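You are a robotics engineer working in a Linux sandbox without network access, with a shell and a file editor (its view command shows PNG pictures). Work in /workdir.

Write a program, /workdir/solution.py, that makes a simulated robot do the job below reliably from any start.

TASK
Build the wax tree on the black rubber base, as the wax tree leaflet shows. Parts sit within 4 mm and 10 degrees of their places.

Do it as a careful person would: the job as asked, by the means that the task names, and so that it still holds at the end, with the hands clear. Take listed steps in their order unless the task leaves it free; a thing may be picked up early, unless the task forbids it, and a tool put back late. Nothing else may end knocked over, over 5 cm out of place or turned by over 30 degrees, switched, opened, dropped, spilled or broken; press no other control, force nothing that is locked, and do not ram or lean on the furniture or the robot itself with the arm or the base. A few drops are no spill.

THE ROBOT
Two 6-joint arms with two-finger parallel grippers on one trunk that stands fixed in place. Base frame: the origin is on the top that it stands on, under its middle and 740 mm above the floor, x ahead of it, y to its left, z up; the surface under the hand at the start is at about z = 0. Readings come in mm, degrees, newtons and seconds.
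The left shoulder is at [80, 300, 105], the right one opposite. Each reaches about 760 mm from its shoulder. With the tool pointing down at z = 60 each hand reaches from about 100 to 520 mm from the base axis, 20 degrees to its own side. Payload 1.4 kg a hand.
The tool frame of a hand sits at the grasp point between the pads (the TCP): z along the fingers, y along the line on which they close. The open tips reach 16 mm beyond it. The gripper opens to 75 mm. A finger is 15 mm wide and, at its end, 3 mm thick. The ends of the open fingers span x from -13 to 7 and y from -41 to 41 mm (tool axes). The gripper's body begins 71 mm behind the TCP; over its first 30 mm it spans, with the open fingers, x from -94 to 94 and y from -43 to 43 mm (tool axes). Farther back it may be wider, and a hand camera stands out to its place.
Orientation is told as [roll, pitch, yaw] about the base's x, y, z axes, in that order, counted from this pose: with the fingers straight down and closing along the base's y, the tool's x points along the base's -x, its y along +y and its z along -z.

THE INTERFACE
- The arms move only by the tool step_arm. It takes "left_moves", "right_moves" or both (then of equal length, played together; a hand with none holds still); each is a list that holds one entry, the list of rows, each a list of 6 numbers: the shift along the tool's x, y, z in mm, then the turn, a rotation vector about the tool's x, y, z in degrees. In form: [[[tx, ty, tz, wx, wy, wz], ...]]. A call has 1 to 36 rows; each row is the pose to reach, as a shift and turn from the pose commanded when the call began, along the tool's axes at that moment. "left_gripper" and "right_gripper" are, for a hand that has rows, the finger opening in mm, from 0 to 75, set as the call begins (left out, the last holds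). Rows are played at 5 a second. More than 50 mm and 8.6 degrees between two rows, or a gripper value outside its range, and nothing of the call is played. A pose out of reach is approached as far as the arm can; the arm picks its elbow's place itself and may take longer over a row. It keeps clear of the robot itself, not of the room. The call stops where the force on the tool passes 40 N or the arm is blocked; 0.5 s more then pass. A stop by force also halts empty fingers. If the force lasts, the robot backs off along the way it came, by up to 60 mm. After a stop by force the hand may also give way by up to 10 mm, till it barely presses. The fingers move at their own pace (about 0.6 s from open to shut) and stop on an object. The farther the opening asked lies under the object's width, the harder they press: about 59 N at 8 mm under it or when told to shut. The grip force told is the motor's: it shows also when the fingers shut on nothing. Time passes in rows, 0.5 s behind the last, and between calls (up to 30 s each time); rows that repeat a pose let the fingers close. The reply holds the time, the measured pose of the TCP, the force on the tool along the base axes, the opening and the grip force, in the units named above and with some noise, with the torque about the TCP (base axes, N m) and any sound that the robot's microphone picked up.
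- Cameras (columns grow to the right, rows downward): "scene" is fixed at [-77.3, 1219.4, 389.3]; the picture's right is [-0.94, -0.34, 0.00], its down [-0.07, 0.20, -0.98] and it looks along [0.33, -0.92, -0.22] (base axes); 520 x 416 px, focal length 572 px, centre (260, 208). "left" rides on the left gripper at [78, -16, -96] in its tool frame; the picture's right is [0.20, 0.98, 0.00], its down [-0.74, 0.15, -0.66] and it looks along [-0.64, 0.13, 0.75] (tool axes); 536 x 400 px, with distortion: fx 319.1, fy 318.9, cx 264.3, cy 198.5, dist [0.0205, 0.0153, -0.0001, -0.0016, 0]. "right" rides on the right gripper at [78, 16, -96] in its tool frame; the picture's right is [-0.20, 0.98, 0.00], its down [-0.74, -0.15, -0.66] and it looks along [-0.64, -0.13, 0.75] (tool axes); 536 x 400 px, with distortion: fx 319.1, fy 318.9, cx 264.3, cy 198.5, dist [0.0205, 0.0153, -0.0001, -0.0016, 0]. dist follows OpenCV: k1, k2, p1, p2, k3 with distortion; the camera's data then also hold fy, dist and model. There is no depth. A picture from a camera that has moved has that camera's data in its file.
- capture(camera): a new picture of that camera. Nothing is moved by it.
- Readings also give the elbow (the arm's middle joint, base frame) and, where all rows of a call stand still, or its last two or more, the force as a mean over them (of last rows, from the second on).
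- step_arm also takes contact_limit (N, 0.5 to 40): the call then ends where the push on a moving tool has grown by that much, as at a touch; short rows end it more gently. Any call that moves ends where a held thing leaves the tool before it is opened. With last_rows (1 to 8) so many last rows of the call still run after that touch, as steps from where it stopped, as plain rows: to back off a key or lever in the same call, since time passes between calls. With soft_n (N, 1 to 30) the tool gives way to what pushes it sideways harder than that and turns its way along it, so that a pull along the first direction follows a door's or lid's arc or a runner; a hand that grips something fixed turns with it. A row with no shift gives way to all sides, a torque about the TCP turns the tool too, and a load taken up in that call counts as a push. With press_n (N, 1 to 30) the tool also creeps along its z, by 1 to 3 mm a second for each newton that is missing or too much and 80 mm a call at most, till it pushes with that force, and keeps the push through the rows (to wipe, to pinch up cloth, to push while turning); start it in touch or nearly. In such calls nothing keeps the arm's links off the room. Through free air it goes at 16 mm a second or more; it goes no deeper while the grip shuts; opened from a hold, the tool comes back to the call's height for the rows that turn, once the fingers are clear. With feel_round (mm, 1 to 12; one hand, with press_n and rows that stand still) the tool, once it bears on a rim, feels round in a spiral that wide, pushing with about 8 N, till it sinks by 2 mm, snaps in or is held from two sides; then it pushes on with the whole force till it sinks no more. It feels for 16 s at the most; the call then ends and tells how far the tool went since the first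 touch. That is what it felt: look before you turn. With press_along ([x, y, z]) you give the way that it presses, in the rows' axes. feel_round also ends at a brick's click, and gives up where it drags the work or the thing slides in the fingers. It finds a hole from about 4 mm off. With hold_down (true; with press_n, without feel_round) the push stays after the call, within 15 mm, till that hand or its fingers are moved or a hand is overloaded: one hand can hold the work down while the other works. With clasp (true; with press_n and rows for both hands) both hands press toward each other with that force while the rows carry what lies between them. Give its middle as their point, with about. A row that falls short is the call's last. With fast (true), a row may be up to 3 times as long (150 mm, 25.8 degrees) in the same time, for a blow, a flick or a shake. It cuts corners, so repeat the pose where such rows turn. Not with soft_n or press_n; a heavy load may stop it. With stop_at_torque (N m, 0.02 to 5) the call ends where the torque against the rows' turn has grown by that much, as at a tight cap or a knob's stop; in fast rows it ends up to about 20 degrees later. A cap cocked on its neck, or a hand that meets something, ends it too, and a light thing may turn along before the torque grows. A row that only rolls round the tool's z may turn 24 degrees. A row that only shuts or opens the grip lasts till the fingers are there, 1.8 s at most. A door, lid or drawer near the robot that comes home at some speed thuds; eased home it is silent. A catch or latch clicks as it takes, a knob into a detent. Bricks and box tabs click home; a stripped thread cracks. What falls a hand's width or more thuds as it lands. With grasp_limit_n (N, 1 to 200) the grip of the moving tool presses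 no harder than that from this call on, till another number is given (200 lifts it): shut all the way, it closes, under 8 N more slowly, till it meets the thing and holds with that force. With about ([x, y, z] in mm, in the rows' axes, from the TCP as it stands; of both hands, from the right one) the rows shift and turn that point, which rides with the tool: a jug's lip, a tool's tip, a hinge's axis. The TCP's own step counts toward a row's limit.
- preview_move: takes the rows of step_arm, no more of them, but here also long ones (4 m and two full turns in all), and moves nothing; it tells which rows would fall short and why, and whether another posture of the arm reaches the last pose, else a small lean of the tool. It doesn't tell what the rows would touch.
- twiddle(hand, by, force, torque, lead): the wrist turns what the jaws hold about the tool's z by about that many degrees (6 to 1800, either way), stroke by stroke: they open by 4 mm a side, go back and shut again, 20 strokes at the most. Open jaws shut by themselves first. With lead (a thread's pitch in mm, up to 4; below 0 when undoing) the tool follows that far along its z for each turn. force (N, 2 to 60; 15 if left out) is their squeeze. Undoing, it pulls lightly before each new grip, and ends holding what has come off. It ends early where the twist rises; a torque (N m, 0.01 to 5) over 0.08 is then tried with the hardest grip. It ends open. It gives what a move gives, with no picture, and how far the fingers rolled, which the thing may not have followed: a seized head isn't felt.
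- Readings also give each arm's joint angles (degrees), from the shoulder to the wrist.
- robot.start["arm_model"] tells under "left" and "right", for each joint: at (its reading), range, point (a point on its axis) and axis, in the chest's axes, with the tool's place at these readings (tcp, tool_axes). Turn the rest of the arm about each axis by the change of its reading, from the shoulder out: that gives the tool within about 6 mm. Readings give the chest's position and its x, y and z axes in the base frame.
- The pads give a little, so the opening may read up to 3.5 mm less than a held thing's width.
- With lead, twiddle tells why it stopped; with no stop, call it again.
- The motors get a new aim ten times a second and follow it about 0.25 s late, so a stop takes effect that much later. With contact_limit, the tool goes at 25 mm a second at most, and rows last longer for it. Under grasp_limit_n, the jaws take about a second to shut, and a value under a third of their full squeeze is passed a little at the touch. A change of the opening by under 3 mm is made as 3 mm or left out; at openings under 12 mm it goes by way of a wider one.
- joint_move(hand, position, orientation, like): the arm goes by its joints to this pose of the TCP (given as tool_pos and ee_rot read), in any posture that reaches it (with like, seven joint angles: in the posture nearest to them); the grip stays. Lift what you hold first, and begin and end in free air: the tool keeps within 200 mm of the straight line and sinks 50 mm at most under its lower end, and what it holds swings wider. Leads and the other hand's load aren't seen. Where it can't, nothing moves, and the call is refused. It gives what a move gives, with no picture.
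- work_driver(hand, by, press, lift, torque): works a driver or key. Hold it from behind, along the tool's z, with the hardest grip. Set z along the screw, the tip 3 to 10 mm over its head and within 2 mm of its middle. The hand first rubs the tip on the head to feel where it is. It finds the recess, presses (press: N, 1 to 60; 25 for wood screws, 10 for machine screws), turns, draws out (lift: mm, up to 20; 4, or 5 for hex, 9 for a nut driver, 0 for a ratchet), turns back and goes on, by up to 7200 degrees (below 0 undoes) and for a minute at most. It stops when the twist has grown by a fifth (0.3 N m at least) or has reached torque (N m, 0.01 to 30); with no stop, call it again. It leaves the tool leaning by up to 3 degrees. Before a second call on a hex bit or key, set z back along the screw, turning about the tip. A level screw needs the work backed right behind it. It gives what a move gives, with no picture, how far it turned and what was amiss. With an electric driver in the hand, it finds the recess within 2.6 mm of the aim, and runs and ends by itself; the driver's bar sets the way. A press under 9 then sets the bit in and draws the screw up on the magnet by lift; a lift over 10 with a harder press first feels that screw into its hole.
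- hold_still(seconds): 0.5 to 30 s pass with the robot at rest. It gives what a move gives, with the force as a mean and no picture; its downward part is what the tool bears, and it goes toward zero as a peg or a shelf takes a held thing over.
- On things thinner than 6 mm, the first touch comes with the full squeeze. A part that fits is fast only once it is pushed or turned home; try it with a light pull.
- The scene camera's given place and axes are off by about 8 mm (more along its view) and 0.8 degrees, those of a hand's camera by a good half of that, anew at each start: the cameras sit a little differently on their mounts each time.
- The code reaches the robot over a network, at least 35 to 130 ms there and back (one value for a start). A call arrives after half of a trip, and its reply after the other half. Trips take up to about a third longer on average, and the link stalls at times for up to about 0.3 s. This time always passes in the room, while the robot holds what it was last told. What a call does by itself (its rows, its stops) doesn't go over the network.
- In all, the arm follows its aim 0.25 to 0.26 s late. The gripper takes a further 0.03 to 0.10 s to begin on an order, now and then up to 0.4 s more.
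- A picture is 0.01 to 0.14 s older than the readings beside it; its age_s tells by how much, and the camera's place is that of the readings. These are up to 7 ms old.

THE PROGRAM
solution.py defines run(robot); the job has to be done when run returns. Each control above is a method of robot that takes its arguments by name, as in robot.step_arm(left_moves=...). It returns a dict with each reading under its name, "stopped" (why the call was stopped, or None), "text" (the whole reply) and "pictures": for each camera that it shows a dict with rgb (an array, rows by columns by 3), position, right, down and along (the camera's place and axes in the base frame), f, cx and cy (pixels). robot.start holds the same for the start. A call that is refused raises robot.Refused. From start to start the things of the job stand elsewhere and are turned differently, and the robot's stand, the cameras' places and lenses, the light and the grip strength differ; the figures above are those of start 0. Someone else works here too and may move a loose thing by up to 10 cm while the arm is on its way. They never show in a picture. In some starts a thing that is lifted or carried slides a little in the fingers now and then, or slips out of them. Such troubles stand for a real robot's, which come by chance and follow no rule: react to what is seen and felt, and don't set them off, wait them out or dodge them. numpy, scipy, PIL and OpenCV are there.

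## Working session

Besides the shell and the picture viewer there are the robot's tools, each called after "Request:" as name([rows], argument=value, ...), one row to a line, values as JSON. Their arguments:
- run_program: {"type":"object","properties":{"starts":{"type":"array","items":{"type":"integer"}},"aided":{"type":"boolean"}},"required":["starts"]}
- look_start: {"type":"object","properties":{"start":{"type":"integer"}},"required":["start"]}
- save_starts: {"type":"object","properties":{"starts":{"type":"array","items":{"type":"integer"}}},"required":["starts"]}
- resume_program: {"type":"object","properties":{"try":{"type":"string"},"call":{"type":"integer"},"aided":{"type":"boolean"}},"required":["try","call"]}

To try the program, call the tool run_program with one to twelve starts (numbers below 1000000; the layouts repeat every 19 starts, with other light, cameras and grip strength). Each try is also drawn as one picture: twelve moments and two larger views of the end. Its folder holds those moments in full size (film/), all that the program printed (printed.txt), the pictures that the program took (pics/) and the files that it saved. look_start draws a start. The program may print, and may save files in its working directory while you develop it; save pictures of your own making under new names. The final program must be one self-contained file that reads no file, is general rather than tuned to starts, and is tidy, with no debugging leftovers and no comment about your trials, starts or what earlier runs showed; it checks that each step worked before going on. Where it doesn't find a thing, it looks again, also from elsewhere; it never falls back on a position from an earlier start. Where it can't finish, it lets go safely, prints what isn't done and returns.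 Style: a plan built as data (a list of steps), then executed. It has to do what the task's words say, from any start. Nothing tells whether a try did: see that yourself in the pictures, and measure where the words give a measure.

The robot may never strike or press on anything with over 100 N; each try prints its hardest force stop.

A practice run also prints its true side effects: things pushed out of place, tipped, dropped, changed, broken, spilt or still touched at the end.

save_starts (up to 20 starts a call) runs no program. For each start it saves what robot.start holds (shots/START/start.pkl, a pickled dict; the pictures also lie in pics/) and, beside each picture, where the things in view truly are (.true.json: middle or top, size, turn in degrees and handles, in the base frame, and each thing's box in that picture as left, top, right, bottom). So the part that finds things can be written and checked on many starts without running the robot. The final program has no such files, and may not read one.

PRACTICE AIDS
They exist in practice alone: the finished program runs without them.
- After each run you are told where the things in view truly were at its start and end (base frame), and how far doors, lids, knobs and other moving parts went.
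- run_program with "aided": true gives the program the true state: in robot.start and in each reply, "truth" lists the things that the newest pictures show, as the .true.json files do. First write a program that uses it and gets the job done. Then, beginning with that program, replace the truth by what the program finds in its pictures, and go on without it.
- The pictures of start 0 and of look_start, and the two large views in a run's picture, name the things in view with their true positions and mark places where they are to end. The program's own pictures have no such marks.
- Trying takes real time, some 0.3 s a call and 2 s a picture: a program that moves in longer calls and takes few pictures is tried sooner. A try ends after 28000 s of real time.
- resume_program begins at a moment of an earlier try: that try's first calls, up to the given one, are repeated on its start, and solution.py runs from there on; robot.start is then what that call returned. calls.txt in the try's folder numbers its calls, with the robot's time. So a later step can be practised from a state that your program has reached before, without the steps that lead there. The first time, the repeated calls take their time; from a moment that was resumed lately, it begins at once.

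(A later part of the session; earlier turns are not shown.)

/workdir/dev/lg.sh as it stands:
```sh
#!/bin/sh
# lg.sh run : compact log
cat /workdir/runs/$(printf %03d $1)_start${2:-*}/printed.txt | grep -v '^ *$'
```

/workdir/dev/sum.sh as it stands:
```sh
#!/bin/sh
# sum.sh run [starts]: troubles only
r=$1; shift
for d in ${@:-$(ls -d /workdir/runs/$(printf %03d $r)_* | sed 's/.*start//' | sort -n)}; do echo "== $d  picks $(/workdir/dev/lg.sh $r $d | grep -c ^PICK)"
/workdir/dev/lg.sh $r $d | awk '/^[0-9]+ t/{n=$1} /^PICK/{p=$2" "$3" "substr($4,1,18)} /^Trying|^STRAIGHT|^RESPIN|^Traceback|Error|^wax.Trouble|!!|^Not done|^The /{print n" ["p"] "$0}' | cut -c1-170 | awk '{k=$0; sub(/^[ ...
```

```bash
cd /workdir/dev; OMP_NUM_THREADS=1 python3 tt.py 26 25 1140 1210 | cut -c1-260
```

```text
1140 l TRUE W(2,-2,66)-14/0 W(2,2,112)-13/0 W(-2,2,158)-14/0 dr 11/1 cr 4/0 0/0 2/0 5/8 1/0 ri 2/0 1/0 3/0 -1/0 -1/0
 in seat [ 0.46 0.48 12.35 -0.81 1. 0.75]
1141 r TRUE W(2,-2,66)-14/0 W(2,2,112)-13/0 W(-2,2,158)-14/0 dr 11/1 cr 4/0 0/0 2/0 5/8 1/0 ri 2/0 1/0 3/0 -1/0 -1/0
 in seat [ 0.44 0.54 12.36 -0.74 1.02 0.4 ]
 nudge [0. 1.96 0. 0. 0. 0. ] got [ 0.08 1.79 0.09 -0.06 -0.1 0.01]
 SINK 7.6 [ 0.08 1.79 0.09 -0.06 -0.1 0.01] F [0.6 0.1 1.6]
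1143 l TRUE W(2,-2,66)-14/0 W(2,2,112)-13/0 W(-2,2,158)-14/0 dr 11/1 cr 4/0 0/0 2/0 5/8 1/0 ri 2/0 1/0 3/0 -1/0 -1/0
 in seat [-0.33 -0.37 4.75 1.01 -0.03 0.56]
1144 r TRUE W(2,-2,66)-14/0 W(2,2,112)-13/0 W(-2,2,158)-14/0 dr 11/1 cr 4/0 0/0 2/0 5/8 1/0 ri 2/0 1/0 3/0 -1/0 -1/0
 in seat [-0.36 -0.31 4.69 1.01 -0.03 0.3 ]
 grip (np.float64(19.5),) 19.0 0.1
 grip (np.float64(28.2),) 28.1 0.1
1147 l TRUE W(2,-2,66)-14/0 W(2,2,112)-13/0 W(-2,2,158)-14/0 dr 11/0 cr 4/0 0/0 2/0 5/8 1/0 ri 2/0 1/0 3/0 -1/0 -1/0
 in seat [-0.03 -0.33 -0.66 -0.67 0.44 3.14]
1148 r TRUE W(2,-2,66)-14/0 W(2,2,112)-13/0 W(-2,2,158)-14/0 dr 11/0 cr 4/0 0/0 2/0 5/8 1/0 ri 2/0 1/0 3/0 -1/0 -1/0
 in seat [-0.08 -0.23 -0.62 0.21 0.72 1.19]
 glide left [-36. -30. 116. 53. 39. -34.] err [ 0.11 -0.2 0.39 0.03 -0.11 0.17] [294. 228. 215.] F [-0.3 0.1 0.2]
1150 l TRUE W(2,-2,66)-14/0 W(2,2,112)-13/0 W(-2,2,158)-14/0 dr 11/0 cr 4/0 0/0 2/0 5/8 1/0 ri 2/0 1/0 3/0 -1/0 -1/0
 in seat [-0.08 -0.18 -0.57 0.58 0.86 2.19]
1151 r TRUE W(2,-2,66)-14/0 W(2,2,112)-13/0 W(-2,2,158)-14/0 dr 11/0 cr 4/0 0/0 2/0 5/8 1/0 ri 2/0 1/0 3/0 -1/0 -1/0
 in seat [-0.06 -0.29 -0.59 -0.09 0.78 0.31]
choose cost 5 0.0 s
PICK 1151 left star(314.4,459.0,-0.2 y110 l0.4 e12 m0) width 7 tilt 25
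 glide left [ -3. -20. 83. 62. -0. 0.] err [ 0.05 -0.12 0.2 0.32 0.27 -0.08] [335. 283. 334.] F [ 0.3 -0.4 -1.1]
 glide left [ 26. 6. 103. 66. 24. -81.] err [-0.16 0.21 -0.07 0. 0.11 -0.01] [317. 455. 100.] F [0.6 1.3 1.7]
1154 l TRUE W(2,-2,66)-14/0 W(2,2,112)-13/0 W(-2,2,158)-14/0 dr 11/0 cr 4/0 0/0 2/0 5/8 1/0 ri 2/0 1/0 3/0 -1/0 -1/0
 glide left [ 26. 7. 109. 59. 24. -81.] err [0.06 0.21 0.02 0.12 0.17 0.15] [316. 455. 68.] F [-0.1 -0.2 0.9]
1156 l TRUE W(2,-2,66)-14/0 W(2,2,112)-13/0 W(-2,2,158)-14/0 dr 11/0 cr 4/0 0/0 2/0 5/8 1/0 ri 2/0 1/0 3/0 -1/0 -1/0
 glide left [ 26. 8. 114. 52. 24. -81.] err [ 0.06 -0.01 0.09 0.07 0.12 0.24] [316. 455. 39.] F [ 0.2 0.2 -0.1]
1158 l TRUE W(2,-2,66)-14/0 W(2,2,112)-13/0 W(-2,2,158)-14/0 dr 11/0 cr 4/0 0/0 2/0 5/8 1/0 ri 2/0 1/0 3/0 -1/0 -1/0
 nudge [ 0. 0.52 0. -0. -0.2 -2.11] got [-0.05 0.81 0.04 0.01 -0.37 -2.3 ]
1160 l TRUE W(2,-2,66)-14/0 W(2,2,112)-13/0 W(-2,2,158)-14/0 dr 11/0 cr 4/0 0/0 2/0 5/8 1/0 ri 2/0 1/0 3/0 -1/0 -1/0
 nudge [ 0. -0.31 0. 0. 0.23 0. ] got [-0.05 -0.13 -0.02 0.01 0.28 0.01]
1162 l TRUE W(2,-2,66)-14/0 W(2,2,112)-13/0 W(-2,2,158)-14/0 dr 11/0 cr 4/0 0/0 2/0 5/8 1/0 ri 2/0 1/0 3/0 -1/0 -1/0
 grip (0,) 5.3 28.6
1164 l TRUE W(2,-2,66)-14/0 W(2,2,112)-13/0 W(-2,2,158)-14/0 dr 11/0 cr 4/0 0/0 2/0 5/8 1/0 ri 2/0 1/0 3/0 -1/0 -1/0
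 glide left [ 26. 6. 105. 65. 24. -84.] err [ 0.05 0.3 -0.19 -0.2 -0.01 -0.07] [318. 456. 90.] F [ 1.3 0.6 -0.2]
1166 l TRUE W(2,-2,66)-14/0 W(2,2,112)-13/0 W(-2,2,158)-14/0 dr 11/0 cr 4/0 0/0 2/0 5/8 1/0 ri 2/0 1/0 3/0 -1/0 -1/0
in hand [-1. -0. -0.51 -0.37 0.48 -0.01]
 glide left [ 26. 1. 100. 64. 20. -67.] err [ 0.04 0.07 -0.32 -0.17 0.08 -0.15] [332. 450. 136.] F [0.8 0.4 0.5]
 glide left [-12. -2. 73. 81. -3. 5.] err [-0.08 -0.19 0.22 0.25 -0.12 0.14] [332. 235. 266.] F [1.5 0.2 0.9]
1169 l TRUE W(2,-2,66)-14/0 W(2,2,112)-13/0 W(-2,2,158)-14/0 dr 11/0 cr 4/0 0/0 2/0 5/8 1/0 ri 2/0 1/0 3/0 -1/0 -1/0
 in seat [-2.46 -0.11 55.18 -0.03 0.13 0.07]
 glide right [ 39. 20. 68. 44. 59. -38.] err [-0.03 -0.28 -0.44 -0.14 0.14 -0.01] [335. 89. 253.] F [-1.3 -0.9 -0.4]
1171 l TRUE W(2,-2,66)-14/0 W(2,2,112)-13/0 W(-2,2,158)-14/0 dr 11/0 cr 4/0 0/0 2/0 5/8 1/0 ri 2/0 1/0 3/0 -1/0 -1/0
 in seat [-2.36 -0.07 55.07 -0.14 0.1 0.25]
1172 r TRUE W(2,-2,66)-14/0 W(2,2,112)-13/0 W(-2,2,158)-14/0 dr 11/0 cr 4/0 0/0 2/0 5/8 1/0 ri 2/0 1/0 3/0 -1/0 -1/0
 in seat [-2.57 -0.1 55.27 -0.06 -0.06 0.16]
 glide left [-12. -8. 89. 70. -3. 5.] err [ 0.05 0.01 0.3 -0.03 -0.02 -0.12] [331. 236. 226.] F [ 0.9 -0.4 1. ]
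1174 l TRUE W(2,-2,66)-14/0 W(2,2,112)-13/0 W(-2,2,158)-14/0 dr 11/0 cr 4/0 0/0 2/0 5/8 1/0 ri 2/0 1/0 3/0 -1/0 -1/0
 in seat [-2.84 -0.02 15.49 -0.12 -1.33 0.32]
1175 r TRUE W(2,-2,66)-14/0 W(2,2,112)-13/0 W(-2,2,158)-14/0 dr 11/0 cr 4/0 0/0 2/0 5/8 1/0 ri 2/0 1/0 3/0 -1/0 -1/0
 in seat [-2.89 -0.04 15.51 -0.09 -1.42 0.32]
 nudge [ 0. 0.37 0. -0.22 0. 0. ] got [ 0.07 0.29 -0.02 -0.29 -0.02 0.02]
1177 l TRUE W(2,-2,66)-14/0 W(2,2,112)-13/0 W(-2,2,158)-14/0 dr 11/0 cr 4/0 0/0 2/0 5/8 1/0 ri 2/0 1/0 3/0 -1/0 -1/0
 in seat [-1.01 0.07 14.72 -0.17 -1.51 0.4 ]
1178 r TRUE W(2,-2,66)-14/0 W(2,2,112)-13/0 W(-2,2,158)-14/0 dr 11/0 cr 4/0 0/0 2/0 5/8 1/0 ri 2/0 1/0 3/0 -1/0 -1/0
 in seat [-1.07 0.07 14.77 -0.2 -1.55 0.45]
 nudge [ 0. -0. 0. 0.09 0. -0.12] got [-0. -0.01 0.01 0.01 0. -0.19]
1180 l TRUE W(2,-2,66)-14/0 W(2,2,112)-13/0 W(-2,2,158)-14/0 dr 11/0 cr 4/0 0/0 2/0 5/8 1/0 ri 2/0 1/0 3/0 -1/0 -1/0
 in seat [-1.21 -0.15 14.75 -0.3 -1.55 0.66]
1181 r TRUE W(2,-2,66)-14/0 W(2,2,112)-13/0 W(-2,2,158)-14/0 dr 11/0 cr 4/0 0/0 2/0 5/8 1/0 ri 2/0 1/0 3/0 -1/0 -1/0
 in seat [-1.2 -0.15 14.74 -0.34 -1.58 0.72]
 nudge [0. 0. 0. 0. 0. 0.09] got [ 0.01 -0. 0. 0. -0.01 0.1 ]
1183 l TRUE W(2,-2,66)-14/0 W(2,2,112)-13/0 W(-2,2,158)-14/0 dr 11/0 cr 4/0 0/0 2/0 5/8 1/0 ri 2/0 1/0 3/0 -1/0 -1/0
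 in seat [-1.19 -0.09 14.74 -0.34 -1.59 0.68]
1184 r TRUE W(2,-2,66)-14/0 W(2,2,112)-13/0 W(-2,2,158)-14/0 dr 11/0 cr 4/0 0/0 2/0 5/8 1/0 ri 2/0 1/0 3/0 -1/0 -1/0
 in seat [-1.15 -0.09 14.71 -0.37 -1.6 0.73]
 nudge [0. 0. 0. 0.07 0. 0. ] got [-0.02 0.01 0.03 0.34 0.01 -0.04]
1186 l TRUE W(2,-2,66)-14/0 W(2,2,112)-13/0 W(-2,2,158)-14/0 dr 11/0 cr 4/0 0/0 2/0 5/8 1/0 ri 2/0 1/0 3/0 -1/0 -1/0
 in seat [-2.84 -0.16 14.17 -0.39 -1.25 0.79]
1187 r TRUE W(2,-2,66)-14/0 W(2,2,112)-13/0 W(-2,2,158)-14/0 dr 11/0 cr 4/0 0/0 2/0 5/8 1/0 ri 2/0 1/0 3/0 -1/0 -1/0
 in seat [-2.92 -0.17 14.24 -0.42 -1.25 0.82]
 nudge [ 0. -0. 0. -0.3 0. 0.07] got [ 0.02 -0.01 -0.04 -0.24 0.01 0.1 ]
1189 l TRUE W(2,-2,66)-14/0 W(2,2,112)-13/0 W(-2,2,158)-14/0 dr 11/0 cr 4/0 0/0 2/0 5/8 1/0 ri 2/0 1/0 3/0 -1/0 -1/0
 in seat [-1.69 -0.04 14.6 -0.37 -1.52 0.74]
1190 r TRUE W(2,-2,66)-14/0 W(2,2,112)-13/0 W(-2,2,158)-14/0 dr 11/0 cr 4/0 0/0 2/0 5/8 1/0 ri 2/0 1/0 3/0 -1/0 -1/0
 in seat [-1.68 -0.04 14.6 -0.39 -1.53 0.76]
 nudge [0. 1.67 0. 0. 0. 0. ] got [ 0.02 1.8 0.2 -0.1 -0.02 0.01]
 SINK 7.8 [ 0.02 1.8 0.2 -0.1 -0.02 0.01] F [-0.8 1.7 0. ]
1192 l TRUE W(2,-2,66)-14/0 W(2,2,112)-13/0 W(-1,2,158)-14/0 dr 11/0 cr 4/0 0/0 2/0 5/8 1/0 ri 2/0 1/0 3/0 -1/0 -1/0
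 in seat [ 0.35 0.14 5.27 -0.47 0.01 0.88]
1193 r TRUE W(2,-2,66)-14/0 W(2,2,112)-13/0 W(-1,2,158)-14/0 dr 11/0 cr 4/0 0/0 2/0 5/8 1/0 ri 2/0 1/0 3/0 -1/0 -1/0
 in seat [ 0.34 0.15 5.28 -0.45 -0.01 0.85]
 nudge [0. 0.69 0. 0. 0. 0. ] got [ 0.08 0.64 0.04 -0.03 0.01 0. ]
 SINK 3.3 [ 0.08 0.64 0.04 -0.03 0.01 0. ] F [-0.2 0.4 0.2]
1195 l TRUE W(2,-2,66)-14/0 W(2,2,112)-13/1 W(0,2,158)-14/1 dr 11/1 cr 4/1 0/1 2/1 5/9 1/1 ri 2/0 1/0 3/0 0/0 -1/0
 in seat [ 0.25 0.11 1.97 -0.45 0.25 0.65]
1196 r TRUE W(2,-2,66)-14/0 W(2,2,112)-13/1 W(0,2,158)-14/1 dr 11/1 cr 4/1 0/1 2/1 5/9 1/1 ri 2/0 1/0 3/0 0/0 -1/0
 in seat [ 0.26 0.11 1.97 -0.47 0.2 0.74]
 grip (np.float64(8.6),) 8.7 0.1
 grip (np.float64(17.3),) 17.7 0.0
1199 l TRUE W(2,-2,66)-14/0 W(2,2,112)-13/0 W(-1,2,158)-14/0 dr 11/0 cr 4/0 0/0 2/0 5/8 1/0 ri 2/0 1/0 3/0 0/0 -1/0
 in seat [ 0.13 -0.06 -0.43 -0.02 0.3 0.13]
1200 r TRUE W(2,-2,66)-14/0 W(2,2,112)-13/0 W(-1,2,158)-14/0 dr 11/0 cr 4/0 0/0 2/0 5/8 1/0 ri 2/0 1/0 3/0 0/0 -1/0
 in seat [-0.23 -0.11 -0.12 -0.06 0.14 0.1 ]
 glide left [-12. 0. 71. 82. -3. 5.] err [ 0.07 -0.14 0.21 -0.18 -0.08 -0.02] [338. 235. 263.] F [0.4 0.4 1.2]
1202 l TRUE W(2,-2,66)-14/0 W(2,2,112)-13/0 W(-1,2,158)-14/0 dr 11/0 cr 4/0 0/0 2/0 5/8 1/0 ri 2/0 1/0 3/0 0/0 -1/0
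 in seat [-0.22 -0.11 -0.15 -0.04 -0.33 -0.35]
1203 r TRUE W(2,-2,66)-14/0 W(2,2,112)-13/0 W(-1,2,158)-14/0 dr 11/0 cr 4/0 0/0 2/0 5/8 1/0 ri 2/0 1/0 3/0 0/0 -1/0
 in seat [-0.29 -0.13 -0.13 -0.08 -0.22 -0.32]
 glide left [ 0. -28. 110. 84. 0. 0.] err [-0.21 -0.39 0.09 0.31 -0.03 -0.1 ] [187. 298. 185.] F [-0.3 0.3 0.2]
 glide right [ 41. -27. 110. 84. -1. 2.] err [ 0.03 0.17 -0.03 -0.01 0.22 -0.52] [ 153. -222. 180.] F [-1. 0. -0.9]
 glide right [ -1. -43. 108. 85. 1. -1.] err [-0.03 0.12 -0.29 0.29 0.8 -0.87] [ 149. -298. 212.] F [ 0.6 -0.6 0.4]
 glide right [ 0. -28. 110. 84. 0. 0.] err [ 0.7 0.43 0.71 0.18 -0.11 0.1 ] [ 176. -300. 180.] F [-0.6 1. -1.8]
Not done ['set the drops into the third wheel']
```

```bash
cd /workdir/dev; OMP_NUM_THREADS=1 python3 tt.py 26 25 1063 1140 | cut -c1-200 | grep -v -E "nudge|in seat" | awk '{k=$0; sub(/^[0-9]+ [lr] /,"",k); if (k!=p) print; if ($3=="TRUE") p=k}' | head -70; grep -E "^11(0[5-9]|1[0-3]|4[0-9]|5[01]|7[0-5]) " ../runs/026_start25/printed.txt | cut -c1-330
```

```text
1069 l TRUE W(2,-2,66)-14/0 W(2,2,112)-13/0 W(-1,2,158)-14/0 dr -2/4 cr 4/0 0/0 2/0 4/8 1/0 ri 2/0 1/0 3/0 -1/0 -1/0
 glide left [ -3. -5. 93. 84. -31. 86.] err [-0.04 -0.31 0.38 -0.15 0.04 -0.27] [307. 238. 195.] F [-1. -0.8 0.2]
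 glide left [ -3. -4. 99. 79. -31. 86.] err [-0.07 0.01 0.01 0.08 0.14 -0.19] [308. 238. 167.] F [0.7 0.3 0.5]
 grip (0,) 6.0 3.7
1077 l TRUE W(2,-2,66)-14/0 W(2,2,112)-13/0 W(-1,2,158)-14/0 dr -2/0 cr 4/0 0/0 2/0 5/8 1/0 ri 2/0 1/0 3/0 -1/0 -1/0
 grip (0,) 5.3 28.3
 glide left [ -4. -8. 91. 84. -31. 86.] err [ 0.04 -0.19 0.13 -0. 0.01 0.08] [306. 238. 217.] F [0.3 0.1 0.7]
1080 l TRUE W(2,-2,66)-14/0 W(2,2,112)-13/0 W(-2,3,158)-14/0 dr -2/0 cr 4/0 0/0 2/0 5/8 1/0 ri 2/0 1/0 3/0 -1/0 -1/0
in hand [ 0.45 -0.08 -0.55 -0.11 -2.27 0.35]
 glide left [-11. -24. 92. 75. -15. 42.] err [ 0.15 -0.22 0.2 -0.4 -0.1 0.11] [273. 241. 272.] F [ 0.7 -0.7 0.4]
 glide left [-19. -9. 92. 66. 1. -1.] err [-0.02 -0.21 0.8 -0.43 -0.25 0.12] [325. 204. 215.] F [-0.2 0.7 -1. ]
 glide right [ -0. -43. 110. 84. -0. -0.] err [-0.56 0. -1.12 1. 0.74 -0.71] [ 149. -300. 211.] F [-0.7 -0.2 1.6]
 glide right [ 41. -28. 110. 84. -0. 1.] err [-0.11 0.05 0.64 -0.26 -0.52 0.59] [ 154. -223. 180.] F [-1.4 0.6 -0.6]
 glide right [ 42. -7. 125. -4. 35. -15.] err [-0.09 -0.45 0.19 -0.17 -0.01 0.12] [307. 31. 144.] F [-1. -0.6 -1. ]
1088 r TRUE W(2,-2,66)-14/0 W(2,2,112)-13/0 W(-2,3,158)-14/0 cr 4/0 0/0 2/0 5/8 1/0 ri 2/0 1/0 3/0 -1/0 -1/0
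 glide left [-19. -13. 105. 56. 1. -1.] err [ 0.09 0.37 -0.16 0.05 0.24 -0.17] [326. 206. 179.] F [ 1.7 -0.1 2. ]
 SINK 6.8 [ 0.09 1.63 0.09 -0.03 -0.07 0.01] F [-0.5 -0.9 0. ]
1105 l TRUE W(2,-2,66)-14/0 W(2,2,112)-13/0 W(-2,2,158)-14/0 cr 4/0 0/0 2/0 5/8 1/0 ri 2/0 1/0 3/0 -1/0 -1/0
 grip (np.float64(8.6),) 8.7 0.1
 grip (np.float64(17.3),) 17.7 0.1
 glide left [-19. -7. 91. 67. 1. -3.] err [-0.02 -0.11 0.07 0.22 -0.02 0.09] [327. 205. 218.] F [1.3 0.4 0.6]
choose cost 26 1.5 s
PICK 1113 left drop(199.6,382.6,17.3 y84 l89.1 e4 m0) width 17 tilt 54
 glide left [ -3. -20. 83. 62. 0. 0.] err [ 0.25 -0.3 0.02 -0.42 -0.29 0.19] [336. 282. 336.] F [0.2 0.6 0.8]
 glide left [ 13. 15. 106. 84. 10. 18.] err [-0.12 0.17 -0.02 0.37 -0.02 0.16] [227. 378. 95.] F [ 0.9 -0.3 -0.1]
 glide left [ 13. 23. 106. 82. 10. 17.] err [-0.01 0.16 0.01 -0.15 -0.05 -0.22] [229. 379. 63.] F [ 0.7 -0.5 -0.4]
 glide left [ 13. 27. 109. 76. 10. 17.] err [ 0. 0.31 -0.25 0.3 0. -0.09] [229. 380. 35.] F [ 1.7 -0.5 0.8]
 grip (0,) 16.2 26.2
 glide left [ 13. 19. 105. 84. 10. 18.] err [-0.05 0.7 -0.26 0.38 -0.01 0.02] [227. 379. 86.] F [1.6 0.7 0.4]
in hand [-0.9 2.84 0.88 8.36 -1.21 4.77]
 glide left [ 13. -28. 110. 84. 0. 0.] err [ 0.12 -0.29 0.18 -0.09 0.22 -0.19] [186. 329. 185.] F [0.4 0.4 0.7]
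 glide left [-35. -32. 117. 52. 36. -31.] err [-0.1 0.19 -0.26 0.07 -0.29 -0.05] [292. 227. 215.] F [ 0.2 -0.5 0.8]
1129 l TRUE W(2,-2,66)-14/0 W(2,2,112)-13/0 W(-2,2,158)-14/0 dr 9/2 cr 4/0 0/0 2/0 5/8 1/0 ri 2/0 1/0 3/0 -1/0 -1/0
 glide right [ 41. 18. 82. 32. 59. -38.] err [ 0.02 -0.37 0.11 0.12 -0.46 0.28] [326. 94. 199.] F [-1.5 0.4 -0.6]
 glide left [-36. -35. 128. 43. 38. -33.] err [-0.19 0.12 -0.02 0.16 0.1 -0.25] [292. 228. 175.] F [-0.2 -1.3 0.5]
1134 l TRUE W(2,-2,66)-14/0 W(2,2,112)-13/0 W(-2,2,158)-14/0 dr 10/1 cr 4/0 0/0 2/0 5/8 1/0 ri 2/0 1/0 3/0 -1/0 -1/0
1137 l TRUE W(2,-2,66)-14/0 W(2,2,112)-13/0 W(-2,2,158)-14/0 dr 11/1 cr 4/0 0/0 2/0 5/8 1/0 ri 2/0 1/0 3/0 -1/0 -1/0
1105 t1456.2 look l wh0.97/204/0 wh0.96/114/0 dr*1.00/25/1 dr0.96/57/3 cr1.00/81/4 dr0.96/23/0 cr0.92/49/1 dr0.97/39/1 cr1.00/77/1 cr0.88/26/2 ri0.95/20/1 cr0.90/21/3 ri1.00/18/2 ri0.89/27/1
1106 t1456.2 look r wh0.90/62/2 wh0.92/61/2 wh0.84/53/1 le1.00/26/1 ri0.96/48/0 cr0.93/29/1 dr*0.82/12/1 ri0.96/26/1 ri0.89/27/1 dr1.00/20/2 cr1.00/27/1 cr1.00/23/1 cr1.00/19/1 cr1.00/20/2
1109 t1458.8 look l wh0.97/175/0 wh0.95/118/0 dr0.90/60/2 dr1.00/57/3 cr1.00/83/5 cr0.96/53/2 dr0.97/39/1 cr0.99/75/2 cr0.85/27/1 ri0.95/20/1 cr0.90/21/3 ri0.89/19/1 ri0.96/26/1
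1110 t1458.8 look r ba0.65/26/2 wh0.94/62/1 wh0.93/59/4 wh0.83/54/1 le1.00/26/1 ri1.00/46/1 cr0.90/29/1 dr0.86/14/3 ri0.96/24/1 ri0.93/27/1 dr1.00/20/1 cr1.00/28/0 cr0.91/23/2 cr1.00/19/1 cr1.00/20/1
1112 t1461.5 look l wh0.94/157/0 dr0.71/42/11 dr1.00/39/1 dr1.00/41/3 dr0.94/34/1 cr1.00/20/1 cr1.00/21/4 cr0.88/17/2 cr1.00/19/2 ri0.97/29/0 ri0.83/18/5 le1.00/64/2
1113 t1461.5 look r ba0.65/26/2 wh0.92/61/1 wh0.92/75/3 wh0.84/53/2 le1.00/26/1 ri0.98/46/1 cr1.00/29/1 dr0.85/26/1 ri1.00/30/1 ri0.89/28/2 dr0.90/20/1 cr1.00/28/1 cr0.89/19/3 cr1.00/20/0 cr1.00/20/1
1140 t1495.1 look l wh0.94/120/1 wh0.98/84/2 dr*0.93/46/5 cr1.00/75/1 dr0.97/38/2 cr0.87/38/6 dr0.92/36/3 cr0.94/49/3 dr0.90/31/1 cr0.94/51/2 cr1.00/26/2
1141 t1495.1 look r wh0.92/101/1 wh0.98/48/2 dr1.00/27/1 cr0.98/46/2 dr1.00/23/1 cr0.95/22/2 dr*0.93/29/3 cr0.97/61/2 cr0.77/23/4 cr0.89/21/3
1143 t1497.0 look l wh0.95/124/0 wh0.95/109/1 dr*1.00/44/2 cr0.99/81/2 dr0.95/38/1 cr0.90/41/4 dr0.97/30/2 cr0.94/53/0 dr1.00/27/2 ri0.94/16/1 cr0.85/48/3 cr1.00/26/0
1144 t1497.0 look r wh0.98/90/1 wh1.00/49/1 dr1.00/26/1 cr0.98/46/1 dr1.00/23/1 cr0.95/22/2 dr*0.91/23/3 cr0.95/63/3 cr0.81/21/4 cr0.88/19/3
1147 t1499.5 look l wh0.98/121/0 wh0.95/108/1 dr1.00/67/3 cr1.00/81/1 dr1.00/38/1 cr0.92/39/3 dr0.94/17/3 cr0.90/51/1 dr0.96/24/2 cr0.85/48/3 cr0.89/27/2
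1148 t1499.5 look r wh0.96/90/1 wh0.96/51/1 dr1.00/26/1 cr0.92/49/0 dr1.00/23/1 cr0.91/23/4 dr0.93/15/3 cr0.95/62/3 cr0.75/21/3 cr0.88/19/3
1150 t1502.1 look l wh0.91/127/0 dr1.00/50/1 dr0.97/35/2 dr0.78/45/3 dr0.96/28/2 dr0.94/18/1
1151 t1502.1 look r wh0.94/96/1 wh0.98/47/2 dr1.00/27/1 cr0.98/46/1 dr0.96/23/1 cr0.95/22/3 dr1.00/32/6 cr0.97/62/3 cr0.80/21/3 cr0.89/21/4
1171 t1532.2 look l st*0.98/65/1 wh0.98/56/1 dr0.95/19/4 dr1.00/33/1 dr1.00/25/1 le1.00/58/0
1172 t1532.2 look r wh0.94/35/1 st*0.86/44/1 dr1.00/15/2 dr1.00/16/3 dr1.00/24/3 dr0.94/17/1
1174 t1534.2 look l wh0.98/121/2 st*0.98/64/1 0.97/30/44 dr0.97/30/13 dr1.00/40/2 dr0.90/41/4 dr0.98/41/1 dr1.00/24/2 cr0.94/17/1 cr1.00/19/0
1175 t1534.2 look r wh0.94/35/1 st*0.89/44/3 dr1.00/15/2 dr0.94/16/2 dr1.00/23/7 dr1.00/17/1
```

```bash
cd /workdir; cat > dev/t2.py <<'E'
import glob,re,sys
for f in sorted(glob.glob('/workdir/runs/02[0-6]_*/printed.txt')):
    n=0;last=None;cnt=0
    for l in open(f):
        if l.startswith('CHECKPOINT'): n=l.split()[1]
        if l.startswith('TREE'):
            parts=l[5:].strip().split(' | ');cnt+=1
            bad=[]
            for i,p in enumerate(parts):
                if any(q[:2] in('wh','st') for q in parts[i+1:]):
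                    for m in re.finditer(r'([-+]\d+)/(\d+)(\(b([\d.]+) h([-\d.]+)\))?',p):
                        if abs(int(m[1]))>=9 or int(m[2])>=10 or (m[3] and max(float(m[4]),abs(float(m[5])))>2.4): bad.append(p[:2]+m[0])
            if bad and bad!=last: print(f.split('/')[3],n,bad)
            last=bad
    print(f.split('/')[3],cnt,end='; ')
E
python3 dev/t2.py
```

```text
020_start10 19; 020_start11 30; 020_start12 29; 020_start13 30; 020_start14 32; 020_start9 17; 021_start10 34; 021_start12 30; 021_start15 29; 021_start16 38; 021_start17 29; 021_start9 42; 022_start10 30; 023_start10 10; 024_start18 30; 024_start20 28; 024_start21 42; 024_start22 29; 024_start23 32; 024_start24 28; 024_start25 2100 ['cr+13/8']
024_start25 2204 ['cr+14/8']
024_start25 34; 024_start26 28; 024_start27 31; 024_start28 644 ['ri+23/2(b36.8 h-0.3)']
024_start28 33; 024_start30 28; 024_start38 28; 025_start21 33; 025_start23 1521 ['bu-0/10', 'wh-2/10(b2.2 h1.2)']
025_start23 1524 ['bu-0/10', 'wh+1/10(b2.2 h1.3)']
025_start23 1527 ['bu-0/11', 'wh+2/10(b2.3 h1.3)']
025_start23 1530 ['bu+0/11', 'wh+3/11(b2.3 h1.4)']
025_start23 1533 ['bu-0/11', 'wh+3/11(b2.3 h1.3)']
025_start23 1536 ['bu-0/11', 'wh-3/11(b2.3 h1.3)']
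025_start23 1539 ['bu+0/11', 'wh-3/11(b2.4 h1.3)']
025_start23 1542 ['bu-0/11', 'wh-2/11(b2.4 h1.3)']
025_start23 1545 ['bu-0/11', 'wh-2/11(b2.4 h1.2)']
025_start23 1563 ['bu-0/11', 'wh-2/11(b2.4 h1.1)']
025_start23 55; 025_start25 40; 025_start29 37; 026_start25 1203 ['dr+11/1']
026_start25 5; 
```

```bash
cd /workdir; sh dev/sum.sh 24 25 27 28 | grep -v 'joints allow' | cut -c1-200; cd dev; OMP_NUM_THREADS=1 python3 tt.py 24 27 300 368 | cut -c1-200 | grep -v -E "nudge|in seat" | awk '{k=$0; sub(/^[0-9]+ [lr] /,"",k); if (k!=p) print; if ($3=="TRUE") p=k}' | tail -32
```

```text
== 25  picks 23
774 [719 left drop(398.1,367.3,5]    !! 775 step_arm {'heard': 'thud'}
781 [719 left drop(398.1,367.3,5] Trying again: the drop is not where it should be.
896 [886 left drop(307.2,373.5,5]    !! 897 step_arm {'stopped': 'stopped in row 9 (left hand): the held thing left the tool; the commanded pose is now the measured one',
896 [886 left drop(307.2,373.5,5] Trying again: the left arm was stopped: stopped in row 9 (left hand): the held thing left the tool; the commanded pose is now the measur
1156 [1001 left drop(352.9,370.1,5]    !! 1157 ['left hand out of reach, approached as far as the arm can: row 4 (row 4: the arm would meet the other arm; short by 15.0 m
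1156 [1001 left drop(352.9,370.1,5] Trying again: the left arm fell short.
1235 [1001 left drop(352.9,370.1,5]    !! 1237 ['left hand out of reach, approached as far as the arm can: row 9 (row 9: the arm would meet the other arm; short by 13.0 m
1238 [1001 left drop(352.9,370.1,5]    !! 1239 ['left hand out of reach, approached as far as the arm can: row 1 (row 1: the arm would meet the other arm; short by 9.0 mm
1238 [1001 left drop(352.9,370.1,5] Trying again: the left arm fell short.
1242 [1001 left drop(352.9,370.1,5] Trying again: the right arm has no free way.
   x2
1699 [1635 left drop(322.0,331.8,3] Trying again: the left hand does not come to rest at its goal.
   x3
2100 [1980 left drop(321.8,331.6,3] Trying again: no way is seen to set the drops into the third wheel.
   x3
2361 [2312 left star(317.9,457.2,0] Not done: set the crescents into the second wheel.
2361 [2312 left star(317.9,457.2,0] Not done: set the drops into the third wheel.
TREE bu -0/0 | wh -1/0 | ri +4/6 -1/6 +5/7 -2/6 +1/6 | wh -1/0 | cr -1/5 +1/7 -4/7 +14/8 +0/6 | wh +1/0 | dr -1/7 -1/1 -0/6 | st -1/0
== 27  picks 23
360 [309 left ring(172.3,55.2,5.] STRAIGHTEN 360 ring [ 0.52 -0.19  5.65 13.65]
390 [360 left ring(368.9,228.6,4] STRAIGHTENED 390 ring [ 0.27 -0.51  6.77  0.13]
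390 [360 left ring(368.9,228.6,4] STRAIGHTEN 390 ring [  0.43  -0.38   0.59 -11.93]
419 [390 left ring(340.4,250.6,4] STRAIGHTENED 419 ring [ 0.79 -0.26  6.76 -1.6 ]
419 [390 left ring(340.4,250.6,4] STRAIGHTEN 419 ring [ 0.22  0.15  6.37 -9.67]
444 [419 left ring(353.0,285.5,4] STRAIGHTENED 444 ring [ 0.58 -0.16  6.96  0.04]
1036 [986 left star(167.6,400.2,0] The wax tree stands as the leaflet shows it.
TREE bu +0/0 | wh -0/0 | ri +0/6 -2/0 -0/0 -5/0 -3/0 | wh +0/0 | cr -2/0 -3/0 +1/0 +5/0 -1/0 | wh -1/0 | dr -2/0 +1/0 +2/0 -1/7 +1/7 | st +1/0
== 28  picks 25
322 [282 left ring(271.4,64.6,5.] RESPIN 324 ring [ 4.65 -0.33  1.08]
381 [335 left ring(317.6,65.0,5.] STRAIGHTEN 381 ring [  0.61  -0.06   7.36 -17.26]
412 [381 left ring(333.2,288.5,4] STRAIGHTENED 412 ring [ 0.23 -0.51  5.   -0.32]
412 [381 left ring(333.2,288.5,4] STRAIGHTEN 412 ring [ 0.1  -0.06  0.17 22.64]
444 [412 left ring(317.2,256.6,4] STRAIGHTENED 444 ring [ 0.53 -0.42  4.75  1.06]
444 [412 left ring(317.2,256.6,4] STRAIGHTEN 444 ring [ 0.75 -0.21  6.76  8.81]
469 [444 left ring(369.1,284.6,4] STRAIGHTENED 469 ring [ 0.25 -2.72  1.72  1.19]
640 [599 left crescent(362.5,116] RESPIN 641 ring [  5.37  -0.81 -44.79]
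659 [644 left crescent(316.5,115] RESPIN 662 ring [-6.36 -0.2  45.49]
1067 [1024 left star(191.8,-0.9,0.] The wax tree stands as the leaflet shows it.
TREE bu -0/0 | wh -1/0 | ri +4/1 -2/0 -4/1 -6/1 +5/8 | wh -0/0 | cr +1/0 -1/0 -3/8 -0/0 -0/0 | wh -1/0 | dr -1/0 +3/0 +1/1 -0/1 +4/0 | st -0/0
 glide left [-61. -10. 132. 36. -15. 35.] err [-0.06 0.06 -0.29 0.75 0.08 0.08] [173. 61. 44.] F [0.2 0.4 0.5]
 grip (0,) 7.6 43.0
 glide left [-61. -11. 121. 50. -15. 37.] err [ 0.19 -0.36 0.43 -0.09 -0.03 0.19] [173. 60. 95.] F [-0.6 0. -0.9]
in hand [ 0.07 -0.16 -0.81 -0.22 -1.23 0.54]
 glide left [ -0. -1. 96. 58. -12. 31.] err [-0.16 -0.22 0.21 0.03 0.23 -0.25] [388. 289. 171.] F [-0.6 -0.2 -0.9]
 glide left [ -0. 4. 100. 58. -15. 38.] err [-0.13 -0.31 0.57 -0.36 0.41 -0.51] [386. 286. 128.] F [-0.9 -0.3 -1.2]
327 l TRUE W(2,-1,67)-6/0 ri 0/0 0/0 0/0 1/1 0/0
 glide right [ -0. -43. 110. 85. -0. 0.] err [-0.22 -0.11 0.61 -0.44 0.18 -0.21] [ 180. -302. 220.] F [-0.2 -0.2 -1.6]
 glide right [ 49. -28. 110. 84. 0. 0.] err [-0.04 -0.08 -0.15 1. 0.6 -0.4 ] [ 153. -187. 190.] F [ 0.6 -1.1 -0.3]
 glide right [ 49. 27. 86. 17. 25. -19.] err [ 0.53 -0.3 0.37 -0.25 -0. 0.06] [360. 155. 130.] F [-0.3 -0.4 -0.4]
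 glide left [ -0. 3. 109. 48. -15. 38.] err [ 0.05 -0.15 0.17 0.21 0.06 -0.16] [386. 286. 91.] F [-0.2 0.7 -0.5]
334 l TRUE W(2,-1,67)-6/0 ri 0/0 0/0 0/0 0/0 0/0
340 l TRUE W(2,-1,67)-6/0 ri 0/0 0/0 0/0 0/1 0/0
 SINK 6.8 [ 0.09 1.09 0.05 -0.02 0.01 0. ] F [0.4 0.4 0.4]
349 l TRUE W(3,0,67)-4/5 ri 1/11 1/12 0/12 -2/2 0/12
 SINK 2.7 [-0.03 0.39 -0.01 -0.19 0.08 0.01] F [-0.6 0.5 -0.5]
352 l TRUE W(3,-1,67)-3/0 ri -13/8 13/8 -5/6 -3/2 -4/6
353 r TRUE W(3,-1,66)-3/0 ri -13/9 13/9 -5/8 -3/2 -5/7
 grip (np.float64(10.899999999999999),) 10.5 0.1
 grip (np.float64(19.6),) 19.7 0.0
356 l TRUE W(3,-1,67)-3/0 ri -13/7 13/6 -5/8 -3/1 -5/7
357 r TRUE W(3,-1,67)-3/0 ri -13/7 13/6 -5/8 -3/0 -5/7
 glide left [ -0. 4. 99. 59. -15. 38.] err [ 0.06 0.14 0.29 -0.17 0.01 0.01] [387. 286. 128.] F [0.4 0.5 0. ]
STRAIGHTEN 360 ring [ 0.52 -0.19 5.65 13.65]
PICK 360 left ring(368.9,228.6,41.3 y-168 l6.1 e15 m0) width 6 tilt 40
 glide right [ 49. -28. 110. 84. 0. 0.] err [ 0.06 0.05 -0.04 -0.14 0.03 0.21] [ 156. -183. 189.] F [ 0.5 -1.1 0.6]
 glide right [ 0. -43. 110. 84. 0. 0.] err [-0.69 0.14 0.2 -1.03 -0. -0.22] [ 186. -302. 222.] F [ 0.2 -1.4 0. ]
 glide right [ 0. -28. 110. 84. 0. 0.] err [ 0.01 0.13 -0.49 -0.12 -0.19 0. ] [ 212. -300. 192.] F [-0.2 0. 0. ]
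 glide left [ -0. -0. 96. 59. -12. 31.] err [ 0.02 -0.5 -0.4 0.26 -0.1 0.45] [389. 290. 175.] F [ 0.9 -0.2 1.6]
 glide left [-21. -9. 112. 46. 20. -26.] err [ 0.05 0.13 -0.02 -0.32 -0.25 0.17] [367. 225. 141.] F [0.6 0.4 0.7]
 glide left [-21. -8. 119. 38. 20. -26.] err [-0.2 -0.3 0.02 -0.07 0.19 0.19] [366. 226. 110.] F [-0.5 0.3 0.2]
 glide left [-21. -7. 125. 31. 20. -26.] err [-0.18 -0.01 -0.06 0.19 -0.27 -0.04] [365. 225. 79.] F [ 0.2 -1.1 0. ]
```

```bash
cd /workdir; grep -E "^(6(2[0-9]|3[0-9]|4[0-4]|5[89]|6[0-9]) t|RESPIN 6)" runs/024_start28/printed.txt | cut -c1-400; grep -A1 -E "CHECKPOINT (599|644|6[89].)" runs/024_start28/printed.txt
```

```text
621 t904.4 look l wh1.00/95/1 cr*0.93/80/1 ri1.00/17/3 le1.00/58/0 cr0.97/34/1
622 t904.4 look r ba1.00/59/0 wh0.93/97/2 wh0.84/65/3 le1.00/56/1 cr0.94/50/1 ri0.92/51/5 ri0.87/31/4 ri0.97/34/1 cr0.94/17/1 cr*0.93/27/3 ri0.85/28/2 dr1.00/18/2 dr0.94/17/1
624 t907.1 look l wh1.00/210/2 cr0.97/75/1 cr*0.88/41/5 ri0.93/55/6 ri0.95/19/6 le1.00/43/1 cr0.98/41/1
625 t907.1 look r ba1.00/59/1 wh0.91/102/2 wh0.79/66/2 le1.00/55/1 cr0.92/50/1 ri0.90/50/3 ri0.87/30/3 ri0.97/34/1 cr*0.96/26/2 cr0.94/17/1 riMISS ri0.88/26/1 dr1.00/18/1 dr0.94/17/1
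627 t909.9 look l wh0.99/215/2 cr1.00/96/2 cr*0.91/23/9 ri1.00/24/1 ri0.91/55/5 le1.00/48/2 cr1.00/37/1
628 t909.9 look r ba0.98/60/1 wh0.92/101/2 wh0.73/67/3 le1.00/55/1 cr0.92/50/1 ri0.89/54/2 ri0.84/31/3 ri0.97/34/1 cr0.94/17/1 cr*0.96/23/2 ri0.85/27/1 dr1.00/18/1 dr0.94/17/1 riMISS
630 t912.1 look l wh0.99/212/1 cr0.99/92/1 cr*0.88/27/3 ri0.90/58/5 ri1.00/16/4 le1.00/49/1 cr1.00/41/1
631 t912.1 look r ba1.00/60/0 wh0.92/102/2 wh0.79/67/4 le1.00/55/1 cr0.92/51/1 ri0.90/52/2 ri0.84/31/3 ri0.97/34/1 cr*0.96/28/2 cr0.94/18/1 ri0.88/26/1 dr0.94/18/1 dr0.94/17/1 riMISS
633 t914.4 look l wh0.98/214/1 cr0.99/88/1 cr*0.86/29/3 ri0.89/54/4 ri0.94/16/2 le1.00/48/1 cr1.00/43/1
634 t914.4 look r ba0.98/59/0 wh0.91/102/2 wh0.77/68/3 le1.00/55/1 cr0.91/53/1 ri0.89/53/2 ri0.84/31/4 ri0.97/34/1 cr0.94/18/1 cr*1.00/27/2 ri0.84/26/1 dr1.00/18/1 dr1.00/17/0 riMISS
636 t917.1 look l wh0.98/233/0 cr0.98/116/0 ri0.90/20/2 ri0.90/58/4 le1.00/50/1 cr1.00/39/1
637 t917.1 look r ba0.98/59/0 wh0.93/101/3 wh0.73/72/6 le1.00/55/1 cr0.91/53/1 ri0.91/54/3 ri0.81/32/6 ri0.97/34/1 cr0.94/18/1 cr*0.95/22/1 ri0.71/28/3 dr1.00/18/2 dr0.94/17/1 riMISS
640 t920.3 look l wh0.98/234/0 cr0.98/113/2 cr0.96/23/1 ri0.96/25/1 ri0.92/61/4 le1.00/52/2 cr1.00/40/1
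RESPIN 641 ring [  5.37  -0.81 -44.79]
641 t920.3 look r ba0.97/58/1 wh0.92/98/3 wh0.77/69/5 le1.00/55/1 cr0.90/53/1 ri0.89/56/3 ri0.91/33/6 ri0.97/32/1 cr0.89/18/1 cr0.96/23/2 ri0.79/24/1 dr1.00/18/1 dr0.94/17/1 riri0.74/36/0
643 t923.7 look l wh0.99/98/0 cr0.96/49/2 ri0.94/16/2 le1.00/61/1 cr0.97/36/1
644 t923.7 look r ba0.97/58/1 wh0.91/98/3 wh0.74/72/3 le1.00/55/1 cr0.89/53/1 ri0.88/52/5 ri0.87/30/4 ri1.00/35/1 cr0.89/18/1 cr1.00/32/1 ri0.73/36/0 ri0.85/27/2 dr1.00/18/1 dr0.94/17/1
659 t949.1 look l cr*0.97/30/0 cr0.88/52/4 cr1.00/48/1 st1.00/61/1
RESPIN 662 ring [-6.36 -0.2  45.49]
662 t957.7 look l wh0.99/145/0 wh0.91/53/3 cr*0.97/36/2 ba1.00/47/2 cr1.00/67/1 cr1.00/59/0 ri1.00/32/4 ri1.00/23/4 riri0.95/42/1 ri1.00/46/1 ri0.96/47/4 dr0.90/20/3 dr1.00/19/1 dr0.95/22/2 dr0.95/22/2
666 t970.3 look l wh0.99/142/1 wh0.96/55/3 cr*0.97/37/1 ba0.98/47/2 cr0.98/64/1 cr1.00/59/0 ri0.97/37/2 ri1.00/23/4 ri0.97/39/1 ri0.95/44/1 ri0.98/45/3 dr0.90/20/2 dr1.00/19/1 dr0.95/22/1 dr1.00/22/2
667 t970.3 look r wh0.97/92/1 ri0.95/20/1 cr0.82/39/1 ri1.00/16/2 ri1.00/40/2 cr*0.91/23/2
669 t972.9 look l wh0.97/185/1 wh0.94/85/2 ba0.98/53/1 cr1.00/83/3 cr*0.97/36/2 cr0.99/68/1 ri0.98/60/4 ri0.94/33/1 ri0.82/51/2 ri0.97/58/3 ri0.96/45/4 dr1.00/24/3 dr0.96/25/1 dr0.96/25/1 dr0.85/26/4
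CHECKPOINT 599
TREE bu +0/0 | wh +3/0 | ri +4/2 -2/7 -4/6 -7/1 +2/8 | wh -0/0 | cr -0/1
--
CHECKPOINT 644
TREE bu -0/0 | wh -1/0 | ri +4/2 -3/7 +23/2(b36.8 h-0.3) -7/1 +2/8 | wh +0/0 | cr -2/0 -0/1
--
CHECKPOINT 686
TREE bu +0/0 | wh -1/0 | ri +4/2 -3/7 -4/7 -6/1 +2/8 | wh -0/0 | cr -2/0 -0/1 -0/0
```

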